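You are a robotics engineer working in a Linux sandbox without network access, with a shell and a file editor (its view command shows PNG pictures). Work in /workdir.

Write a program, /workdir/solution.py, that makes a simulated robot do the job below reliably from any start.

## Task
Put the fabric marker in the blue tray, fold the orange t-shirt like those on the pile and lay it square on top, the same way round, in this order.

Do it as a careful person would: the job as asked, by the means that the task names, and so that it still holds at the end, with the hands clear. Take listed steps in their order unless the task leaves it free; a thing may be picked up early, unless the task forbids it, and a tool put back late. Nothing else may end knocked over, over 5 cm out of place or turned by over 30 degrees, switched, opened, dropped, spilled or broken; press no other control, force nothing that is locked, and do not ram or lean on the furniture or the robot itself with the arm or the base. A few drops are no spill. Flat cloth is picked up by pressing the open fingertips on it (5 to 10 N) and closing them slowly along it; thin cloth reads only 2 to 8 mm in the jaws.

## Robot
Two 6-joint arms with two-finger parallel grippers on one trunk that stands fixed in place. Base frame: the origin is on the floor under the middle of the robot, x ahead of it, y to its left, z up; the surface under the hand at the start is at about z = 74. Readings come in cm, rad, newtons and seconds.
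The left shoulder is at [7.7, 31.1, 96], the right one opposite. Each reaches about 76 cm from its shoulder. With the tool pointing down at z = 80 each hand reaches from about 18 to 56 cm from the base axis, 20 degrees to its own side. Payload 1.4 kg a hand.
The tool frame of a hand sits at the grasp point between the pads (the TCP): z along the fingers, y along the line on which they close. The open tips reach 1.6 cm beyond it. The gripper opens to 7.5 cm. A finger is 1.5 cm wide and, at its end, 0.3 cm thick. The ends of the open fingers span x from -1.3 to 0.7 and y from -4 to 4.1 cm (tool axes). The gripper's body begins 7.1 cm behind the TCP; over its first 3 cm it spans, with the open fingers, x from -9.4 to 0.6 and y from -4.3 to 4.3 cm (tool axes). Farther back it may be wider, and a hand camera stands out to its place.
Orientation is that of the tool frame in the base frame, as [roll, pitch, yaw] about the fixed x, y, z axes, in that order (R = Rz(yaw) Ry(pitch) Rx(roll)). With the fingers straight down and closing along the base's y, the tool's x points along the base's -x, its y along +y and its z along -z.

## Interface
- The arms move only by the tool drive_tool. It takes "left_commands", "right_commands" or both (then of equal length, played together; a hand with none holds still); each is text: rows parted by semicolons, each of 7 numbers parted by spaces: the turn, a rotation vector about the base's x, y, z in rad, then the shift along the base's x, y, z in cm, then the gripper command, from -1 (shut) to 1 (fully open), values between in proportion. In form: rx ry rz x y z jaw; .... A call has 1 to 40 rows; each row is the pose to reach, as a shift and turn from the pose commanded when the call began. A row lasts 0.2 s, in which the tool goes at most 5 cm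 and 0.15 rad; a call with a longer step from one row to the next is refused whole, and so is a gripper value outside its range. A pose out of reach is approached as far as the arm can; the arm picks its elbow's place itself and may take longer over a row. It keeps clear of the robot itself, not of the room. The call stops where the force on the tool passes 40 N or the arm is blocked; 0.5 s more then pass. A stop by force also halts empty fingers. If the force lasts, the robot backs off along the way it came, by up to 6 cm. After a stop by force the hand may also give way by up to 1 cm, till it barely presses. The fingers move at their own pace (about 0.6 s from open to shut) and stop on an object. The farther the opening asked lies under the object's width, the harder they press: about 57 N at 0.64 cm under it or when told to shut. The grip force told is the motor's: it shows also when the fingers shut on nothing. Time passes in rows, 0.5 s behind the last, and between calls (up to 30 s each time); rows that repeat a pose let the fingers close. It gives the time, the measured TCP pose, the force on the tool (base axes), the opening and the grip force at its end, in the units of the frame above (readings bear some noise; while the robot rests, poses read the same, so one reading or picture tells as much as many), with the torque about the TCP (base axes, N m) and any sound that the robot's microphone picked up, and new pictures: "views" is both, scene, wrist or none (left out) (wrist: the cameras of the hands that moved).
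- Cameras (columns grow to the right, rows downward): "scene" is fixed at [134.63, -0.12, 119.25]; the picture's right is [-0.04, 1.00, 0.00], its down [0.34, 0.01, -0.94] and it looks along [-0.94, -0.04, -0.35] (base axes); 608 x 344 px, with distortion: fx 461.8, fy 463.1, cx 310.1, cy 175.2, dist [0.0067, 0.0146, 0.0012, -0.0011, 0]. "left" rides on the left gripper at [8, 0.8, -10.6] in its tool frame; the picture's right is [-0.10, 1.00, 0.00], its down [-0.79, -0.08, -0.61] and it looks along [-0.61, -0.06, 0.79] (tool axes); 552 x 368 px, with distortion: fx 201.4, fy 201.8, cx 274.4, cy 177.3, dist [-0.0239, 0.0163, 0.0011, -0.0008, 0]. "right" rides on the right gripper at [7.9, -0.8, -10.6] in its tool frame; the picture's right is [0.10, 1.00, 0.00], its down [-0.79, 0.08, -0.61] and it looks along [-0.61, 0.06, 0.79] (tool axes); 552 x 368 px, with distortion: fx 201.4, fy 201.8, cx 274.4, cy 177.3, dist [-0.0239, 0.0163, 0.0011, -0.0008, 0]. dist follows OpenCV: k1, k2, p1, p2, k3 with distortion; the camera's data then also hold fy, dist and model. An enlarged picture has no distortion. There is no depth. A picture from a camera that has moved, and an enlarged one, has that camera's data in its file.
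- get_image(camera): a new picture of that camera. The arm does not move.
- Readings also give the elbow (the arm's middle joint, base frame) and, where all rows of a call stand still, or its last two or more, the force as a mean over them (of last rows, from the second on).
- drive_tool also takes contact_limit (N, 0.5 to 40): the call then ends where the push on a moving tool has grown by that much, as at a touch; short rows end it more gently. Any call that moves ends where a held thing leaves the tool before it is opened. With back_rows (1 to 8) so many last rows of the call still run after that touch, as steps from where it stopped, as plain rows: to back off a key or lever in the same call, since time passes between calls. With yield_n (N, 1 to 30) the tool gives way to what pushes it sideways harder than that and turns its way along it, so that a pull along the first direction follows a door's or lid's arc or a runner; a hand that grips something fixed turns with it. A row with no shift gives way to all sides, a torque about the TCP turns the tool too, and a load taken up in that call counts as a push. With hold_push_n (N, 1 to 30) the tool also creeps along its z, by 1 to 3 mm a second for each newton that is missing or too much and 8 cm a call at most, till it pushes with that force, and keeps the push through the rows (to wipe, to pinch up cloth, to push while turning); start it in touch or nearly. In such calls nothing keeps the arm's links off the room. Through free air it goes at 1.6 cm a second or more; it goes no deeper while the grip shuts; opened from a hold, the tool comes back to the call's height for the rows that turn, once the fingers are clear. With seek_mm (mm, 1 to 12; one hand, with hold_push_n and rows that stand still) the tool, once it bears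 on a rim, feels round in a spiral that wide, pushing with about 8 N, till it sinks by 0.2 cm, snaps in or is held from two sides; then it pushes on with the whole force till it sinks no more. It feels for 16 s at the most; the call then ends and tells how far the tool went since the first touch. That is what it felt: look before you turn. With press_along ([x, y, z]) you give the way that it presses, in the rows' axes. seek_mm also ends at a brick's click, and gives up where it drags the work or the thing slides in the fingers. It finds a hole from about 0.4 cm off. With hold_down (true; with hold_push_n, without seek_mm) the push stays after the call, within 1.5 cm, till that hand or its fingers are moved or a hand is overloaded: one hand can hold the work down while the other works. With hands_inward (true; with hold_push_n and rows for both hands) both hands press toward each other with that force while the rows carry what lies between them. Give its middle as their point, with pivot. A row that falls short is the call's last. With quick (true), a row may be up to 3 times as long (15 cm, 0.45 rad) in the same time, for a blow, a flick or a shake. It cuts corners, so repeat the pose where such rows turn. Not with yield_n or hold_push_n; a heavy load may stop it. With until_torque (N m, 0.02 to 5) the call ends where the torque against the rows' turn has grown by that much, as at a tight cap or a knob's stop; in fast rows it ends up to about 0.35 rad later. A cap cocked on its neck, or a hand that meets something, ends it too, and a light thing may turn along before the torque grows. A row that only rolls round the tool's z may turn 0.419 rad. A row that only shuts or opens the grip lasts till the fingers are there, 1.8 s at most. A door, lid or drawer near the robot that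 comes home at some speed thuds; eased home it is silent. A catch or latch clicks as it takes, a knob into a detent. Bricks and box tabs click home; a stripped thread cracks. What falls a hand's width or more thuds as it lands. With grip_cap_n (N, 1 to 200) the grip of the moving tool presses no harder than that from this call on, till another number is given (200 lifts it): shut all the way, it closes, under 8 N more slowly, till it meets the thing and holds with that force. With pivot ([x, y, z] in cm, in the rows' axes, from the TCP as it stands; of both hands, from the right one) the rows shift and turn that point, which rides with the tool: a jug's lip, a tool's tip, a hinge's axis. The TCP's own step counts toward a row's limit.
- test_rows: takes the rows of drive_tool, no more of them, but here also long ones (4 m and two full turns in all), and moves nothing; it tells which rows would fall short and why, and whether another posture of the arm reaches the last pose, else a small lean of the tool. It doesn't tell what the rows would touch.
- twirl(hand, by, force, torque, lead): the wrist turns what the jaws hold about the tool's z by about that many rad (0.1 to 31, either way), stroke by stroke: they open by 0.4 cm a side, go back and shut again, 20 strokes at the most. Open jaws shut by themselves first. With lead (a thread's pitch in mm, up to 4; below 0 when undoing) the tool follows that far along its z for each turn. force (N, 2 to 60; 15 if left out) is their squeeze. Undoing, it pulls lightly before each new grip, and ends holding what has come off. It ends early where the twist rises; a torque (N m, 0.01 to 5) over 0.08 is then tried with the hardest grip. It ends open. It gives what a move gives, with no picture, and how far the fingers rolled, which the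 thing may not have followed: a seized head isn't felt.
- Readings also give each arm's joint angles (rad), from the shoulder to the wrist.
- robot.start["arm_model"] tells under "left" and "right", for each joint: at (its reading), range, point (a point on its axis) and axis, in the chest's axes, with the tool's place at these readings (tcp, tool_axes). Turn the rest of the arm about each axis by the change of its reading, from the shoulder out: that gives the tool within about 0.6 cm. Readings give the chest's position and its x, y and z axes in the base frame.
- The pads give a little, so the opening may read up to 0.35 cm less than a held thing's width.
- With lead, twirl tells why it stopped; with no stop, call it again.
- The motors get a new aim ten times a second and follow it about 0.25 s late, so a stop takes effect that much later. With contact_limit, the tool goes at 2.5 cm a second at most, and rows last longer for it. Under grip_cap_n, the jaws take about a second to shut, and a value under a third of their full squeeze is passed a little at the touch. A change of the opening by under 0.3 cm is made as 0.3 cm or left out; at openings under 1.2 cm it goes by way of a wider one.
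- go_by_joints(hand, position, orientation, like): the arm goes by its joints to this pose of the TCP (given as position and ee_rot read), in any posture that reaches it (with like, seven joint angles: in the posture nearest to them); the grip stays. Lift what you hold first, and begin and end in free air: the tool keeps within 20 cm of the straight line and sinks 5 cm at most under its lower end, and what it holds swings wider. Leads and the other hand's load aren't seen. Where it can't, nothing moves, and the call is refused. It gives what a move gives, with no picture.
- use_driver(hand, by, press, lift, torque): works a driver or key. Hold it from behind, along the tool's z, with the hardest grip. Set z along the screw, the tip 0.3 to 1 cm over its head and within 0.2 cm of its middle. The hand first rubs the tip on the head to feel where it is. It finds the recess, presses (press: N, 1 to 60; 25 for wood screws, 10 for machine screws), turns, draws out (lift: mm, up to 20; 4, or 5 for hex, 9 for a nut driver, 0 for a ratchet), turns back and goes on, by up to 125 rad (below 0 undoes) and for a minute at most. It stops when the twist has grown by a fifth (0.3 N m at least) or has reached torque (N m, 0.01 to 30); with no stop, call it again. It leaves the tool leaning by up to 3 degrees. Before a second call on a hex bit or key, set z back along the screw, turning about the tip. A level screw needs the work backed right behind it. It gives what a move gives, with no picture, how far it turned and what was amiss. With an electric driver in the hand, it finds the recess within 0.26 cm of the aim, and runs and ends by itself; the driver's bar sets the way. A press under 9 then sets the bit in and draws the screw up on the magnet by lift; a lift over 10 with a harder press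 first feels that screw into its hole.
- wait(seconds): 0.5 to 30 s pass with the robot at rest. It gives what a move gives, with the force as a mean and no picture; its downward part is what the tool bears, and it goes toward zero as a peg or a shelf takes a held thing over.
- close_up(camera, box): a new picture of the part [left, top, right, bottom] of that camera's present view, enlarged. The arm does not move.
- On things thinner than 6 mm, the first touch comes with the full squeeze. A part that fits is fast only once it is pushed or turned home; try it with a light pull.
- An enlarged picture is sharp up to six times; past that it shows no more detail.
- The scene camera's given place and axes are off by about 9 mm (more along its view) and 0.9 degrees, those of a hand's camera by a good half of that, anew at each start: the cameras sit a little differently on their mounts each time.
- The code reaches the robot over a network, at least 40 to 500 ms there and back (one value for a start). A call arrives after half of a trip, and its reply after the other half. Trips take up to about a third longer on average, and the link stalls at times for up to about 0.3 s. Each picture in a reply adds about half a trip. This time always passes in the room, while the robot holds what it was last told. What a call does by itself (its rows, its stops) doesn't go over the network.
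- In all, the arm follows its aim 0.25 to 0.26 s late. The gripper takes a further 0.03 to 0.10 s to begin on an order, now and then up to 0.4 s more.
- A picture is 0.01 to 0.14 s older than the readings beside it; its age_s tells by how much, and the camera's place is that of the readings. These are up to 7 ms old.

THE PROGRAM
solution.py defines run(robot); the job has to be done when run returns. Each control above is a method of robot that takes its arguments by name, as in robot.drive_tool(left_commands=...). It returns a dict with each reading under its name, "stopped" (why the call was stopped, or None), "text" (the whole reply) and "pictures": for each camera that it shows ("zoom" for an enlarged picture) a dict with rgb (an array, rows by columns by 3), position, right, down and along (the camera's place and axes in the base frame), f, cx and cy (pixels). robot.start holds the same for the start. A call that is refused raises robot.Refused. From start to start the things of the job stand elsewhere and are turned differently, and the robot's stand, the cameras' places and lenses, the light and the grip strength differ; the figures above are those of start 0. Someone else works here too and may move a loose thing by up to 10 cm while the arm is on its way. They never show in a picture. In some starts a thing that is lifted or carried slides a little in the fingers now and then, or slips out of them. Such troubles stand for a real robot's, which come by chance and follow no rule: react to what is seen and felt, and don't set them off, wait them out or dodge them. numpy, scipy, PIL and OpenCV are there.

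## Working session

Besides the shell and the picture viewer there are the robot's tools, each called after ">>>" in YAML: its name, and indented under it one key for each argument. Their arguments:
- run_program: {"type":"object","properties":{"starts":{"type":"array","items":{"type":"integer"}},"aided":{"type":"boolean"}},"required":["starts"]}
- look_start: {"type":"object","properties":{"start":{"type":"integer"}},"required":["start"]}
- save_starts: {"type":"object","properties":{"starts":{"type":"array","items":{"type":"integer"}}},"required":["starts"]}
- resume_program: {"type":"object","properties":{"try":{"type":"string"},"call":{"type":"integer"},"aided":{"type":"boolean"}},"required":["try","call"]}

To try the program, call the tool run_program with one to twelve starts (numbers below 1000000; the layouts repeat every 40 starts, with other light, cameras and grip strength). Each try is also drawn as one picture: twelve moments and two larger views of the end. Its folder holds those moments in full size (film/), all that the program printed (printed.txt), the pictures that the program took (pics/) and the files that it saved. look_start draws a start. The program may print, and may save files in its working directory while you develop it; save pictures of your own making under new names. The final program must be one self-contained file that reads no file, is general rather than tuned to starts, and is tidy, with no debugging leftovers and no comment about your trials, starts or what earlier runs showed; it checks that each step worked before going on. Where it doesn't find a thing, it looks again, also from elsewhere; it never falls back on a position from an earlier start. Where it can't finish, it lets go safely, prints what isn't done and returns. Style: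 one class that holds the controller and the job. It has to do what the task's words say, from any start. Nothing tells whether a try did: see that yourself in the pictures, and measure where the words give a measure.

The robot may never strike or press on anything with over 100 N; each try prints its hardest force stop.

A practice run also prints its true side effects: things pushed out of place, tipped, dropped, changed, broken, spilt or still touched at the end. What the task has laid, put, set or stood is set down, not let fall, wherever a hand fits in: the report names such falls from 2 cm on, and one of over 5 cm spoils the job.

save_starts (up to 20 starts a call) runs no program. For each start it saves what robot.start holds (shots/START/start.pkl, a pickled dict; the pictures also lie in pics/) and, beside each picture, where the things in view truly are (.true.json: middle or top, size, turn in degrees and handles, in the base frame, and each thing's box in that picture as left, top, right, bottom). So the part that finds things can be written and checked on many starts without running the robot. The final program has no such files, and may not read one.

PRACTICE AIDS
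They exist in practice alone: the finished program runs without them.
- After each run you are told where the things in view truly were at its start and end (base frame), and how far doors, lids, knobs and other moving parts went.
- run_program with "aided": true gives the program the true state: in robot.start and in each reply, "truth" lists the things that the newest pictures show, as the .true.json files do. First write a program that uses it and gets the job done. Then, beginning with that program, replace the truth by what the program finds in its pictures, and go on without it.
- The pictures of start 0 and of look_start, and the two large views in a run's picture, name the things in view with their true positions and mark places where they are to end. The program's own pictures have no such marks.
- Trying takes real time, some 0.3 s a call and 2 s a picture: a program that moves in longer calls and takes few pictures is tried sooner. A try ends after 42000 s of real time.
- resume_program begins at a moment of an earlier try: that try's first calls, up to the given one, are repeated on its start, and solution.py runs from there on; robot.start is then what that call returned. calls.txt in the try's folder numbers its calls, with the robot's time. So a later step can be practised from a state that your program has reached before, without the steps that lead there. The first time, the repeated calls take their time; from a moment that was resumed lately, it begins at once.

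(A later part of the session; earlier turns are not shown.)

```bash
cd /workdir && ls && ls src dev runs | head -100 && wc -l src/*.py && cat dev/build.sh dev/var.py
```

```text
dev
out.txt
pics
runs
shots
solution.py
src
start0
dev:
arms.npy
ba.py
ba2.py
ba3.py
body.npy
build.sh
c1.py
d_log.py
d_survey.py
dry.py
e1.py
e10.py
e2.py
e3.py
e4.py
e5.py
e6.py
e7.py
e8.py
e9.py
ed.py
errs.pkl
errs.py
fake.py
fit.py
h1.py
hang.py
hem.py
k.py
keys.py
kin2.py
lib.py
m1.py
m10.py
m11.py
m12.py
m13.py
m2.py
m3.py
m4.py
m5.py
m6.py
m7.py
m8.py
m9.py
off.py
p7.py
pfit.py
pfit2.py
pfit3.py
probe.py
sheet.py
st.py
t1.py
t_find.py
tips.py
tipview.py
top.py
tops.py
var.py

runs:
002_start1
004_start0
005_start0
006_start0
006_start1
007_start0
007_start18
007_start4
007_start7
008_start11
009_start0
009_start18
009_start4
009_start7
010_start0
010_start1
010_start2
011_start0
012_start1
012_start10
012_start12
012_start19
012_start24
012_start25
012_start38
012_start9
013_start1
013_start16
013_start24
013_start25
013_start38
014_start40
014_start43
014_start46
014_start49
014_start52
014_start55
  342 src/a_base.py
  297 src/b_see.py
  231 src/c_find.py
  178 src/d_marker.py
  165 src/e_fold.py
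   14 src/f_run.py
 1227 total
#!/bin/bash
cd /workdir; (cat src/*.py dev/d_log.py; head -4 dev/keys.py; cat dev/var.py) > solution.py; python3 -c "import ast;ast.parse(open('solution.py').read())"
VAR={k:[dict(taut1=1.0),dict(taut1=1.7),dict(taut1=1.0,hem=0.9,pl=0.5),dict(taut1=1.7,hem=0.9,line=-1.2,inset=3.0)][k%4] for k in range(40)}
```

```bash
cd /workdir && cat src/a_base.py
```

```text
"""Puts the fabric marker in the blue tray, then folds the t-shirt onto the pile.

Lengths are in cm, angles in rad. A hand's pose is the point between its fingertips and
the tool's axes, both in the frame of a map of the table that is made at the start.
"""
import re
from math import acos, asin, atan2, cos, hypot, pi, sin

import cv2
import numpy as np
from scipy import ndimage
from scipy.spatial.transform import Rotation

HANDS = ("left", "right")
SIDE = {"left": 1, "right": -1}
UP = np.array([0.0, 0.0, 1.0])
DOWN = np.diag([-1.0, 1.0, -1.0])

TABLE = 74.0                            # height of the table top
BENCH = (16.0, 76.0, -54.0, 52.0)       # the part of it in use: x from, to, y from, to
CELLS = 4.0                             # cells per cm in which things are outlined
CLOTH = 0.45                            # thickness of a garment lying flat
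MARKER_LENGTH, MARKER_RADIUS, MARKER_CAP = 13.6, 0.85, 4.7
TRAY_FLOOR, TRAY_RIM = 0.4, 3.0         # heights over the table

SHOULDER = {"left": np.array([6.0, 30.0, 96.0]), "right": np.array([6.0, -30.0, 96.0])}
UPPER_ARM, FOREARM, ELBOW_SET, WRIST = 26.4, 25.224, 0.2402, 7.4
WRIST_TO_TCP = np.array([4.4, 0.0, 16.63])
TCP_TO_TIP = 1.6
WRIST_RANGE = 1.96
OPEN = 7.5
STIFFNESS = np.array([8000.0, 8000.0, 8000.0, 1000.0, 1000.0, 1000.0])     # N cm / rad
FRICTION_LAG = np.radians([0.28, 0.7, 0.7, 0.5, 0.5, 0.35])


def turn(vector):
    return cv2.Rodrigues(np.asarray(vector, float))[0]


def turn_vector(matrix):
    return Rotation.from_matrix(matrix).as_rotvec()


def unit(angle):
    return np.array([cos(angle), sin(angle), 0.0])


def wrap(angle, period=2 * pi):
    return (angle + period / 2) % period - period / 2


def tool(yaw, pitch=0.0):
    """Axes of a hand that points down, faces along yaw and has its fingers pitched forward."""
    return turn(UP * yaw) @ turn([0, -pitch, 0]) @ DOWN


def eased(count):
    """Fractions of a way, one for each row, that start and end gently."""
    t = (np.arange(count) + 0.5) / count
    speed = np.minimum(1, np.minimum(t, 1 - t) / min(0.5, 2.5 / count))
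    return np.cumsum(speed) / speed.sum()


def around(point, radius):
    return point[0] - radius, point[0] + radius, point[1] - radius, point[1] + radius


def is_orange(tint):
    return (tint[..., 0] > 1.7 * tint[..., 2]) & (tint[..., 0] > 1.25 * tint[..., 1])


def is_blue(tint):
    return tint[..., 2] > 1.7 * tint[..., 0]


class Failed(Exception):
    """A step cannot be finished."""


class ShirtFolder:
    def __init__(self, robot):
        self.robot = robot
        self.last = robot.start
        self.sift = cv2.SIFT_create(contrastThreshold=0.012, edgeThreshold=8)
        self.map_views = []
        self.scene_pose = self.shirt = self.pile = None
        self.finger_mask, self.table_colour = {}, {}
        self.mount_shift = {hand: np.zeros(3) for hand in HANDS}
        self.arm_error = {hand: np.zeros(15) for hand in HANDS}
        self.sightings = {hand: [] for hand in HANDS}
        self.commanded, self.goal, self.joints, self.drag, self.trim = {}, {}, {}, {}, {}
        self.not_reached = {}
        for hand in HANDS:
            self.take_over(hand, self.last[hand + "_grip_width"])

    # ---------------------------------------------------------------- kinematics

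    @staticmethod
    def inverse(hand, tcp, axes):
        """Joint angles for a pose of the TCP, or None where it is too far."""
        x, y, z = tcp - axes @ WRIST_TO_TCP - SHOULDER[hand]
        heading = atan2(y, x)
        local = turn(-UP * heading) @ axes
        pitch = atan2(local[0, 2], -local[2, 2])
        out, high = hypot(x, y) - 2 - WRIST * sin(pitch), z + WRIST * cos(pitch)
        span = hypot(out, high)
        if not 2 < span < UPPER_ARM + FOREARM:
            return None
        upper = atan2(high, out) + acos((UPPER_ARM ** 2 + span ** 2 - FOREARM ** 2) / (2 * UPPER_ARM * span))
        fore = atan2(high - UPPER_ARM * sin(upper), out - UPPER_ARM * cos(upper)) - ELBOW_SET
        roll = asin(np.clip(local[1, 2], -1, 1))
        rest = (turn([0, -pitch, 0]) @ turn([roll, 0, 0]) @ DOWN).T @ local
        return np.array([heading, pi / 2 - upper, upper - fore, pi / 2 + fore - pitch, roll,
                         atan2(rest[1, 0], rest[0, 0])])

    @staticmethod
    def forward(hand, q):
        upper = pi / 2 - q[1]
        fore = upper - q[2]
        pitch = pi / 2 + fore - q[3]
        out = 2 + UPPER_ARM * cos(upper) + FOREARM * cos(fore + ELBOW_SET) + WRIST * sin(pitch)
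        high = UPPER_ARM * sin(upper) + FOREARM * sin(fore + ELBOW_SET) - WRIST * cos(pitch)
        axes = turn(UP * q[0]) @ turn([0, -pitch, 0]) @ turn([q[4], 0, 0]) @ DOWN @ turn(UP * q[5])
        return SHOULDER[hand] + unit(q[0]) * out + UP * high + axes @ WRIST_TO_TCP, axes

    def jacobian(self, hand, q):
        tcp, axes = self.forward(hand, q)
        columns = []
        for step in np.eye(6) * 1e-4:
            moved, turned = self.forward(hand, q + step)
            spin = turned @ axes.T
            columns.append([*(moved - tcp), spin[2, 1], spin[0, 2], spin[1, 0]])
        return np.array(columns).T / 1e-4

    def in_reach(self, hand, tip, axes, margin=0.08):
        q = self.inverse(hand, tip - axes[:, 2] * TCP_TO_TIP, axes)
        return q is not None and min(2.05 - q[1], q[2] - 0.4, 3.0 - q[2], 1.53 - abs(q[3]), 1.53 - abs(q[4])) > margin

    @staticmethod
    def leaned(hand, tip, axes, angle):
        """The axes with the fingers leaned away from the shoulder."""
        away = tip - SHOULDER[hand]
        return turn(np.array([away[1], -away[0], 0]) / hypot(*away[:2]) * angle) @ axes

    def lean_needed(self, hand, tip, axes, least=0.0):
        def first(angles):
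            return next((a for a in angles if self.in_reach(hand, tip, self.leaned(hand, tip, axes, a))), None)
        rough = first(np.arange(least, 1.6, 0.12))
        if rough is None:
            raise Failed(f"the {hand} hand cannot reach {np.round(tip).tolist()}")
        return rough if rough == least else first(rough - 0.02 * np.arange(5, -1, -1))

    # ---------------------------------------------------------------- where the hands truly are

    def reading(self, hand):
        return (np.array(self.last[hand + "_position"], float),
                Rotation.from_euler("xyz", self.last[hand + "_ee_rot"]).as_matrix())

    ERROR_SPREAD = np.array([0.008] * 3 + [0.05] * 3 + [0.25] * 3 + [0.006] * 3 + [1.0, 1.0, 0.5])

    def error_terms(self, hand, q):
        """How joint offsets, a shift and a turn of the tool, and a shift of the arm move the TCP."""
        axes = self.forward(hand, q)[1]
        terms = np.zeros((6, 15))
        terms[:, :6] = self.jacobian(hand, q)
        terms[:3, 6:9] = terms[3:, 9:12] = axes
        terms[:3, 12:] = np.eye(3)
        return terms * self.ERROR_SPREAD

    def true_pose(self, hand):
        """The fingertips' place and the tool's axes now."""
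        tcp, axes = self.reading(hand)
        error = self.error_terms(hand, self.read_joints(hand)) @ self.arm_error[hand]
        axes = turn(error[3:]) @ axes
        return tcp + error[:3] + axes[:, 2] * TCP_TO_TIP, axes

    def read_joints(self, hand):
        q = self.inverse(hand, *self.reading(hand))
        return self.joints[hand] if q is None else q

    def motor_pose(self, hand, tip, axes, least_lean=0.0, error=np.zeros(6)):
        """The joint angles to read for a true pose, the lean and the twist that it takes to be in
        reach, and the arm's error there."""
        twist = 0.0
        for _ in range(2 if error.any() else 3):
            read_axes = turn(-error[3:]) @ axes @ turn(UP * twist)
            lean = self.lean_needed(hand, tip - error[:3], read_axes, least_lean)
            read_axes = self.leaned(hand, tip - error[:3], read_axes, lean)
            tcp = tip - error[:3] - read_axes[:, 2] * TCP_TO_TIP
            q = self.inverse(hand, tcp, read_axes)
            for _ in range(3):
                excess = q[5] - np.clip(q[5], -WRIST_RANGE, WRIST_RANGE)
                twisted = self.inverse(hand, tcp, read_axes @ turn(UP * -excess)) if excess else None
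                if twisted is not None:
                    q, read_axes, twist = twisted, read_axes @ turn(UP * -excess), twist - excess
            error = self.error_terms(hand, q) @ self.arm_error[hand]
            error[:3] += np.cross(error[3:], read_axes[:, 2] * TCP_TO_TIP)
        return q, lean, twist, error

    def reaches(self, hand, tip, axes):
        """Whether the hand can take this pose as it is."""
        try:
            q, lean, _, _ = self.motor_pose(hand, tip, axes)
        except Failed:
            return False
        return lean == 0 and abs(q[5]) < WRIST_RANGE - 0.05

    def is_clear(self, hand, tip, axes, push):
        """Whether the robot itself is out of the way when the hand pushes down at this pose."""
        q = self.motor_pose(hand, tip, axes)[0]
        row = (*self.forward(hand, self.pushing(hand, q, push)), self.goal[hand][2])
        return "fall short" not in self.robot.test_rows(**{hand + "_commands": self.as_text(hand, [row])})["text"]

    # ---------------------------------------------------------------- motion

    def shortfalls(self):
        """The hands that fell short in the last call, each with the row's number and the distance."""
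        found = {hand: re.search(r"\(row (\d+):.*?short by ([\d.]+)", str(value))
                 for key, value in self.last.items() for hand in HANDS if key.startswith(hand) and "reach" in key}
        return {hand: (int(match[1]), float(match[2])) if match else (1, 99.0) for hand, match in found.items()}

    def last_aim(self, hand, rows):
        """The pose that stays commanded when a call has ended with a row that fell short."""
        short = self.shortfalls()
        number = min(row for row, _ in short.values())
        before, row = ([(*self.commanded[hand], 0.0)] + rows)[number - 1:number + 1]
        missed = short[hand][1] / (np.linalg.norm(row[0] - before[0]) + 1e-3) if hand in short else 0
        return self.between(before, row, [max(1 - missed, 0.1)])[0][:2]

    def take_over(self, hand, width, aim=None):
        """Plan on from where the hand is."""
        self.commanded[hand] = aim or self.reading(hand)
        self.joints[hand] = self.read_joints(hand)
        self.drag[hand], self.trim[hand] = np.zeros(6), np.zeros(3)
        self.goal[hand] = (*self.true_pose(hand), width)

    def motor_path(self, hand, path, push):
        """TCP commands for a path: leaned where it is far, and with the arm's errors, its
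        friction and its give under a downward push allowed for."""
        tips, leans, errors = [], [], [np.zeros(6)]
        for (before, _, _), (tip, axes, _) in zip([self.goal[hand]] + path, path):
            self.trim[hand] = self.trim[hand] * np.exp(-np.linalg.norm(tip - before) / 40)
            tips.append(tip + self.trim[hand])
            _, lean, _, error = self.motor_pose(hand, tips[-1], axes, 0.0, errors[-1])
            leans.append(lean)
            errors.append(error)
        index = np.arange(len(path))
        leans = (np.array(leans) - 0.06 * abs(index[:, None] - index)).max(axis=1)
        pushes = np.interp(np.linspace(0, 1, len(path)), np.linspace(0, 1, np.size(push)), np.ravel(push))
        commands = []
        for tip, (_, axes, width), lean, error, force in zip(tips, path, leans, errors[1:], pushes):
            q = self.motor_pose(hand, tip, axes, lean, error)[0]
            self.drag[hand] = np.clip(self.drag[hand] + (q - self.joints[hand]) / 0.004, -1, 1)
            self.joints[hand] = q
            commands.append((*self.forward(hand, self.pushing(hand, q + FRICTION_LAG * self.drag[hand], force)), width))
        return commands

    def pushing(self, hand, q, force):
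        return q - force * self.jacobian(hand, q)[2] / STIFFNESS if force else q

    @staticmethod
    def between(a, b, parts):
        spin = turn_vector(b[1] @ a[1].T)
        return [(a[0] + (b[0] - a[0]) * t, turn(spin * t) @ a[1], a[2] + (b[2] - a[2]) * t) for t in parts]

    def row_size(self, hand, a, b, step, angle, joint_angle):
        """The way between two poses, in rows of at most this step, turn and turn of a joint."""
        size = max(np.linalg.norm(b[0] - a[0]) / step, np.linalg.norm(turn_vector(b[1] @ a[1].T)) / angle)
        joints = [self.inverse(hand, *pose[:2]) for pose in (a, b)] if joint_angle else [None]
        return size if any(q is None for q in joints) else max(size, abs(joints[1] - joints[0]).max() / joint_angle)

    def subdivided(self, begin, paths, step, angle, joint_angle=None):
        """The hands' paths in step with each other, in rows within these limits. With a limit for
        the joints, they also start and end gently."""
        length = max(len(path) for path in paths.values())
        rows, now = {hand: [] for hand in paths}, dict(begin)
        for i in range(length):
            then = {hand: path[min(i, len(path) - 1)] for hand, path in paths.items()}
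            size = max(self.row_size(hand, now[hand], then[hand], step, angle, joint_angle) for hand in paths)
            count = max(1, int(np.ceil(size - 1e-6)))
            parts = list(range(1, count + 1))
            if joint_angle and size > 0.45:
                parts += [0.35] * (i == 0) + [count - 0.45, count - 0.13] * (i == length - 1)
            for hand in paths:
                rows[hand] += self.between(now[hand], then[hand], np.sort(parts) / count)
            now = then
        return rows

    def as_text(self, hand, rows):
        tcp, axes = self.commanded[hand]
        return "; ".join(" ".join(f"{v:.4f}" for v in (*turn_vector(r @ axes.T), *(p - tcp),
                                                      np.clip(2 * w / OPEN - 1, -1, 1))) for p, r, w in rows)

    def move(self, step, push, **paths):
        """Take the hands through their waypoints (tip, axes, opening); None keeps a value.
        Tells whether they got there."""
        for hand, path in paths.items():
            filled = [self.goal[hand]]
            for point in path:
                filled.append(tuple(old if new is None else new for old, new in zip(filled[-1], point)))
            paths[hand] = [(np.asarray(tip, float), axes, width) for tip, axes, width in filled[1:]]
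        paths = self.subdivided(self.goal, paths, step, 0.13)
        commands = {hand: self.motor_path(hand, path, push) for hand, path in paths.items()}
        begin = {hand: (*self.commanded[hand], self.goal[hand][2]) for hand in paths}
        rows = self.subdivided(begin, commands, 4.95, 0.149, 0.22)
        for first in range(0, len(next(iter(rows.values()))), 40):
            part = {hand: all_rows[first:first + 40] for hand, all_rows in rows.items()}
            self.last = self.robot.drive_tool(**{hand + "_commands": self.as_text(hand, part[hand]) for hand in part})
            if self.last["stopped"] or self.shortfalls():
                done = int(np.argmin(sum(np.linalg.norm([row[0] for row in paths[hand]] - self.true_pose(hand)[0], axis=1)
                                         for hand in paths)))
                self.not_reached = {hand: path[min(done + 1, len(path) - 1):] for hand, path in paths.items()}
                for hand in paths:
                    aim = None if self.last["stopped"] else self.last_aim(hand, part[hand])
                    self.take_over(hand, paths[hand][done][2], aim)
                return False
            for hand in paths:
                self.commanded[hand] = part[hand][-1][:2]
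        for hand in paths:
            self.goal[hand] = paths[hand][-1]
        return True

    def must_move(self, step=4.0, push=0.0, slack=0.0, **paths):
        """As move, but it may end short by the slack. What a stop leaves of the way is tried once
        more, slowly, unless force stopped it."""
        for speed in (step, min(step, 1.5)):
            if self.move(speed, push, **paths):
                return
            paths = self.not_reached
            if all(np.linalg.norm(path[-1][0] - self.goal[hand][0]) < slack for hand, path in paths.items()):
                return
            if "force" in str(self.last["stopped"]):
                break
        raise Failed(f"an arm did not get through ({self.last['stopped'] or 'it fell short'})")

    def settle(self, *hands):
        """Let the next moves make up for what the soft arms miss of their goals."""
        for hand in hands:
            self.trim[hand] = self.trim[hand] + np.clip(self.goal[hand][0] - self.true_pose(hand)[0], -1.5, 1.5)

    def opening(self, hand):
        return self.last[hand + "_grip_width"]
```

```bash
cd /workdir && cat src/b_see.py
```

```text
    # ---------------------------------------------------------------- pictures

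    @staticmethod
    def new_view(picture, camera):
        u, _, vt = np.linalg.svd(np.array([picture["right"], picture["down"], picture["along"]], float).T)
        lens = np.array([[picture["f"], 0, picture["cx"]], [0, picture.get("fy", picture["f"]), picture["cy"]],
                         [0, 0, 1]], float)
        return {"camera": camera, "rgb": np.ascontiguousarray(picture["rgb"]), "lens": lens,
                "dist": np.array(picture.get("dist", [0] * 5), float),
                "place": np.array(picture["position"], float), "axes": u @ vt}

    @staticmethod
    def project(view, points):
        """Pixels of points; far outside the picture for those behind or beside the camera."""
        local = (points - view["place"]) @ view["axes"]
        depth = np.maximum(local[..., 2], 1e-3)
        x, y = np.clip(local[..., 0] / depth, -3, 3), np.clip(local[..., 1] / depth, -3, 3)
        k1, k2, p1, p2, k3 = view["dist"]
        r = x * x + y * y
        gain = 1 + r * (k1 + r * (k2 + r * k3))
        gain = np.where(r < 3.5, gain, 1)
        u = x * gain + 2 * p1 * x * y + p2 * (r + 2 * x * x)
        v = y * gain + 2 * p2 * x * y + p1 * (r + 2 * y * y)
        lens = view["lens"]
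        return np.stack([np.where(local[..., 2] > 0, lens[0, 0] * u + lens[0, 2], -99), lens[1, 1] * v + lens[1, 2]], -1)

    @staticmethod
    def rays(view, pixels):
        flat = cv2.undistortPoints(np.array(pixels, float).reshape(-1, 1, 2), view["lens"], view["dist"])
        return np.c_[flat.reshape(-1, 2), np.ones(len(flat))]

    @staticmethod
    def grid(box, height, scale):
        """Points of a level rectangle; rows run along x and columns along y."""
        x, y = np.meshgrid(np.arange(box[0], box[1], 1 / scale), np.arange(box[2], box[3], 1 / scale), indexing="ij")
        return np.stack([x, y, np.full_like(x, height)], -1)

    def sample(self, view, points):
        """The view's colours at a grid of points, and which of them it shows."""
        pixels = self.project(view, points).astype(np.float32)
        free = np.ones(view["rgb"].shape[:2], np.uint8)
        if view["camera"] in self.finger_mask:
            free[self.finger_mask[view["camera"]]] = 0
        free[[0, 1, -2, -1]] = free[:, [0, 1, -2, -1]] = 0
        return (cv2.remap(view["rgb"], pixels, None, cv2.INTER_LINEAR).astype(np.float32),
                cv2.remap(free, pixels, None, cv2.INTER_NEAREST) > 0)

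    def find_specks(self, view):
        """Note the marks of the bare table top, described as seen from straight above."""
        scale = 7.0
        colours, shown = self.sample(view, self.grid(BENCH, TABLE, scale))
        grey = cv2.cvtColor(colours, cv2.COLOR_RGB2GRAY)
        level = np.log(grey + 8)
        detail = np.clip(128 + 250 * (level - cv2.blur(cv2.blur(level, (29, 29)), (29, 29))), 0, 255).astype(np.uint8)
        smooth = cv2.blur(colours, (5, 5))
        bare = shown & (grey > 40) & (smooth.max(axis=2) < 1.7 * smooth.min(axis=2))
        if bare.sum() > 300 * scale ** 2 or view["camera"] not in self.table_colour:
            self.table_colour[view["camera"]] = np.median(colours[bare], axis=0)
        points = self.sift.detect(detail, cv2.erode(bare.astype(np.uint8), np.ones((7, 7))))
        points = list({(round(p.pt[0]), round(p.pt[1]), round(p.size)): p for p in points if p.size > 2.6}.values())
        for point in points:
            point.angle = 0
        view["specks"] = None
        if len(points) >= 12:
            points, marks = self.sift.compute(detail, points)
            xy = np.array([p.pt[::-1] for p in points]) / scale + [BENCH[0], BENCH[2]]
            view["specks"] = {"xy": xy, "marks": marks / (np.linalg.norm(marks, axis=1, keepdims=True) + 1e-6),
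                              "rays": self.rays(view, self.project(view, np.c_[xy, np.full(len(xy), TABLE)]))}

    @staticmethod
    def common_specks(a, b, within):
        """Indices of the specks that two views share."""
        a, b = a["specks"], b["specks"]
        if a is None or b is None:
            return [], []
        unlike = 2 - 2 * a["marks"] @ b["marks"].T
        for axis in (0, 1):
            unlike[abs(a["xy"][:, None, axis] - b["xy"][:, axis]) > within] = 4
        best, each = unlike.argmin(axis=1), np.arange(len(unlike))
        first, second = np.partition(unlike, 1, axis=1)[:, :2].T
        sure = (unlike.argmin(axis=0)[best] == each) & (first < 0.7 * second) & (first < 0.35)
        i, j = each[sure], best[sure]
        if len(i) < 10:
            return [], []
        fits = cv2.findHomography(a["xy"][i], b["xy"][j], cv2.RANSAC, 0.3)[1]
        if fits is None or fits.sum() < 10:
            return [], []
        return i[fits[:, 0] > 0], j[fits[:, 0] > 0]

    @staticmethod
    def on_table(place, directions):
        return place + directions * ((TABLE - place[..., 2]) / directions[..., 2])[..., None]

    @staticmethod
    def fit(misses, count, rounds):
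        """Robust least squares on pixel misses, for unknowns with a prior spread of one.
        Gives the unknowns, what the pixels alone know of them, and the misses' sizes."""
        x = np.zeros(count)
        for _ in range(rounds):
            miss = misses(x)
            size = np.linalg.norm(miss, axis=1)
            weight = 0.7 / np.sqrt(1 + (size / max(1.5 * np.median(size), 0.5)) ** 2)[:, None]
            slope = np.stack([((misses(x + step) - miss) * weight).ravel() for step in np.eye(count) * 1e-3], 1) / 1e-3
            known = slope.T @ slope
            x = x - np.linalg.solve(known + np.eye(count), slope.T @ (miss * weight).ravel() + x)
        return x, known, np.linalg.norm(misses(x), axis=1)

    # ---------------------------------------------------------------- calibration

    POSE_NOISE = np.array([0.13] * 3 + [0.005] * 3)

    def hand_view(self, hand):
        view = self.new_view(self.robot.get_image(camera=hand)["pictures"][hand], hand)
        tcp, axes = self.reading(hand)
        view.update(tcp=tcp, tool=axes, terms=self.error_terms(hand, self.read_joints(hand)),
                    mount=(axes.T @ (view["place"] - tcp), axes.T @ view["axes"]))
        return view

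    def camera_pose(self, view, error):
        """Where a hand's camera is when the TCP is off its reading by this shift and turn."""
        axes = turn(error[3:]) @ view["tool"]
        return (view["tcp"] + error[:3] + axes @ (view["mount"][0] + self.mount_shift[view["camera"]]),
                axes @ view["mount"][1])

    def scene_view(self, box=BENCH, heights=(TABLE, TABLE + 8)):
        """An enlarged scene picture of a part of the bench."""
        whole = self.new_view(self.robot.start["pictures"]["scene"], "scene")
        if self.scene_pose:
            whole["place"], whole["axes"] = self.scene_pose
        corners = self.project(whole, np.array([[x, y, z] for x in box[:2] for y in box[2:] for z in heights], float))
        size = whole["rgb"].shape[1::-1]
        low, high = np.clip(corners.min(axis=0), 0, np.subtract(size, 20)), np.clip(corners.max(axis=0), 20, size)
        reply = self.robot.close_up(camera="scene", box=[int(v) for v in (*low, *high)])
        view = self.new_view(reply["pictures"]["zoom"], "scene")
        view["place"], view["axes"] = whole["place"], whole["axes"]
        return view

    def find_fingers(self, hand, views):
        """Mask the open fingers in a hand's camera, and place the camera by their tips."""
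        view = views[0]
        light = np.max([cv2.GaussianBlur(v["rgb"].max(axis=2).astype(np.float32), (0, 0), 0.7)
                        / np.percentile(v["rgb"].max(axis=2), 75) for v in views], axis=0)
        dark = cv2.morphologyEx((light < 0.62).astype(np.uint8), cv2.MORPH_OPEN, np.ones((2, 2)))
        tips = np.array([[0.3, -3.9, TCP_TO_TIP], [0.3, 3.9, TCP_TO_TIP]])
        expected = self.project(view, view["tcp"] + tips @ view["tool"].T)
        middle, level = expected.mean(axis=0).astype(int)
        dark[:level - 50] = 0
        dark[level + 125:, middle - 110:middle + 110] = 1
        parts = cv2.connectedComponents(dark)[1]
        gripper = np.logical_or.accumulate(parts == parts[-1, middle], axis=0)
        self.finger_mask[hand] = cv2.dilate(gripper.astype(np.uint8), np.ones((9, 9))) > 0
        tops, seen = (~gripper).sum(axis=0), []
        for u in expected[:, 0].astype(int):
            columns = np.arange(u - 40, u + 41)
            seen.append([columns[tops[columns] <= tops[columns].min() + 2].mean(), tops[columns].min()])
        offsets = seen - expected
        if abs(offsets).max() < 38 and abs(offsets[0] - offsets[1]).max() < 20:
            rays = self.rays(view, seen)

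            def misses(x):
                local = (tips - view["mount"][0] - 0.5 * x) @ view["mount"][1]
                return (local[:, :2] / local[:, 2:] - rays[:, :2]) * view["lens"][0, 0]
            self.mount_shift[hand] = 0.5 * self.fit(misses, 3, 3)[0]

    def make_map(self, views):
        """Adjust all cameras and both arms' errors until the views agree on the table's specks."""
        for view in views:
            self.find_specks(view)
        links = []
        for a in range(len(views)):
            for b in range(a):
                shared = list(zip(*self.common_specks(views[a], views[b], 9.0)))
                links += [(a, b, views[a]["specks"]["rays"][i], views[b]["specks"]["rays"][j])
                          for i, j in shared[::len(shared) // 40 + 1]]
        if len(links) < 100:
            return False
        first, second, first_rays, second_rays = (np.array(column) for column in zip(*links))
        source, target = np.r_[first, second], np.r_[second, first]
        source_rays, target_rays = np.r_[first_rays, second_rays], np.r_[second_rays, first_rays]
        focal = np.array([min(view["lens"][0, 0], 700) for view in views])
        reach = [np.linalg.norm(self.on_table(views[k]["place"], views[k]["axes"] @ ray) - views[k]["place"]) ** 2
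                 / (views[k]["place"][2] - TABLE) / focal[k] for k, ray in zip(source, source_rays)]
        sharper = np.array(reach) <= np.roll(reach, len(links))
        source, target, source_rays, target_rays = (a[sharper] for a in (source, target, source_rays, target_rays))

        def arm_part(x, hand):
            return x[6:36].reshape(2, 15)[HANDS.index(hand)]

        def tool_error(x, k):
            return views[k]["terms"] @ arm_part(x, views[k]["camera"]) + x[36 + 6 * k:42 + 6 * k] * self.POSE_NOISE

        def poses(x):
            return [self.camera_pose(view, tool_error(x, k)) if view["camera"] in HANDS else
                    (view["place"] + 0.8 * x[:3], turn(0.01 * x[3:6]) @ view["axes"]) for k, view in enumerate(views)]

        def misses(x):
            places, axes = (np.array(column) for column in zip(*poses(x)))
            points = self.on_table(places[source], np.einsum("nij,nj->ni", axes[source], source_rays))
            local = np.einsum("nij,ni->nj", axes[target], points - places[target])
            return (local[:, :2] / local[:, 2:] - target_rays[:, :2]) * focal[target, None]

        x, _, sizes = self.fit(misses, 36 + 6 * sum(view["camera"] in HANDS for view in views), 7)
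        if np.median(sizes) > 1.2:
            return False
        for k, (view, pose) in enumerate(zip(views, poses(x))):
            view["place"], view["axes"] = pose
            if view["camera"] not in HANDS:
                self.scene_pose = pose
            if ((source == k) | (target == k))[sizes < 1.5].sum() >= 25:
                self.find_specks(view)
                self.map_views.append(view)
                if view["camera"] in HANDS:
                    self.note_sighting(view, tool_error(x, k), np.zeros((6, 6)))
        for hand in HANDS:
            self.goal[hand] = (*self.true_pose(hand), self.goal[hand][2])
        return True

    def note_sighting(self, view, error, doubt):
        """Refit an arm's errors with one more measurement of them."""
        hand = view["camera"]
        weight = np.linalg.inv(doubt + np.diag(self.POSE_NOISE ** 2))
        self.sightings[hand].append((view["terms"].T @ weight @ view["terms"], view["terms"].T @ weight @ error))
        known, pull = (sum(column) for column in zip(*self.sightings[hand]))
        self.arm_error[hand] = np.linalg.solve(known + np.eye(15), pull)

    def sight(self, view):
        """Place a hand's view on the map. Gives the arm's error there and the doubt in it, or None."""
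        expected = view["terms"] @ self.arm_error[view["camera"]]
        view["place"], view["axes"] = self.camera_pose(view, expected)
        self.find_specks(view)
        points, rays = [], []
        for other in self.map_views:
            i, j = self.common_specks(view, other, 6.0)
            if len(i):
                points += list(self.on_table(other["place"], other["specks"]["rays"][j] @ other["axes"].T))
                rays += list(view["specks"]["rays"][i])
        if len(points) < 20:
            return None
        points, rays, spread = np.array(points), np.array(rays), np.array([0.5] * 3 + [0.02] * 3)

        def misses(x):
            place, axes = self.camera_pose(view, expected + x * spread)
            local = (points - place) @ axes
            return (local[:, :2] / local[:, 2:] - rays[:, :2]) * view["lens"][0, 0] * 0.5
        x, known, sizes = self.fit(misses, 6, 4)
        if np.median(sizes) > 1.0:
            return None
        view["place"], view["axes"] = self.camera_pose(view, expected + x * spread)
        view["surprise"] = np.linalg.norm((x * spread)[:3])
        return expected + x * spread, np.linalg.inv(known + 0.01 * np.eye(6)) * np.outer(spread, spread)

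    def look(self, hand):
        """A picture from a hand, placed on the map; it also refines the arm's errors. An arm that
        is seen far off may still be swaying, and is given time."""
        view = self.hand_view(hand)
        sighting = self.sight(view)
        if sighting and view["surprise"] > 0.9:
            self.last = self.robot.wait(seconds=1.0)
            view = self.hand_view(hand)
            sighting = self.sight(view)
        if sighting and view["surprise"] < 2.0:
            self.note_sighting(view, *sighting)
        return view

    SURVEY = {"left": [(33, 38, 98, 0.0, 0.15), (46, 32, 96, -1.3, 0.0), (43, 14, 96, -1.1, 0.05), (31, 14, 95, 0.6, -0.1)],
              "right": [(31, -27, 100, 1.4, -0.15), (49, -34, 96, 0.0, 0.2), (42, -16, 96, 1.3, 0.05), (30, -20, 95, -0.3, -0.1)]}

    def rest_pose(self, hand):
        return np.array([27.0, 45.0 * SIDE[hand], 99.0]), tool(0.3 * SIDE[hand]), OPEN

    def rest(self, *hands):
        self.must_move(**{hand: [self.rest_pose(hand)] for hand in hands})

    def tour(self, take_view, shift=(0, 0, 0)):
        """Pictures of the whole bench from both hands, which end at rest."""
        views = []
        for stops in zip(*self.SURVEY.values()):
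            self.must_move(**{hand: [(np.add(stop[:3], shift), tool(*stop[3:]), OPEN)] for hand, stop in zip(HANDS, stops)})
            views += [take_view(hand) for hand in HANDS]
        self.rest(*HANDS)
        return views + [take_view(hand) for hand in HANDS]

    def scene_views(self):
        middle = (BENCH[2] + BENCH[3]) / 2
        return [self.scene_view((*BENCH[:2], *span)) for span in ((BENCH[2], middle + 8), (middle - 8, BENCH[3]))]

    def survey(self):
        """Look over the bench with all cameras and calibrate them and the arms on it."""
        for shift in ((0, 0, 0), (3, 0, -2), (-2, 0, 2)):
            views = self.tour(self.hand_view, shift)
            for hand in HANDS:
                self.find_fingers(hand, [view for view in views if view["camera"] == hand])
            views += self.scene_views()
            if self.make_map(views):
                return views
        raise Failed("the pictures of the table do not agree")
```

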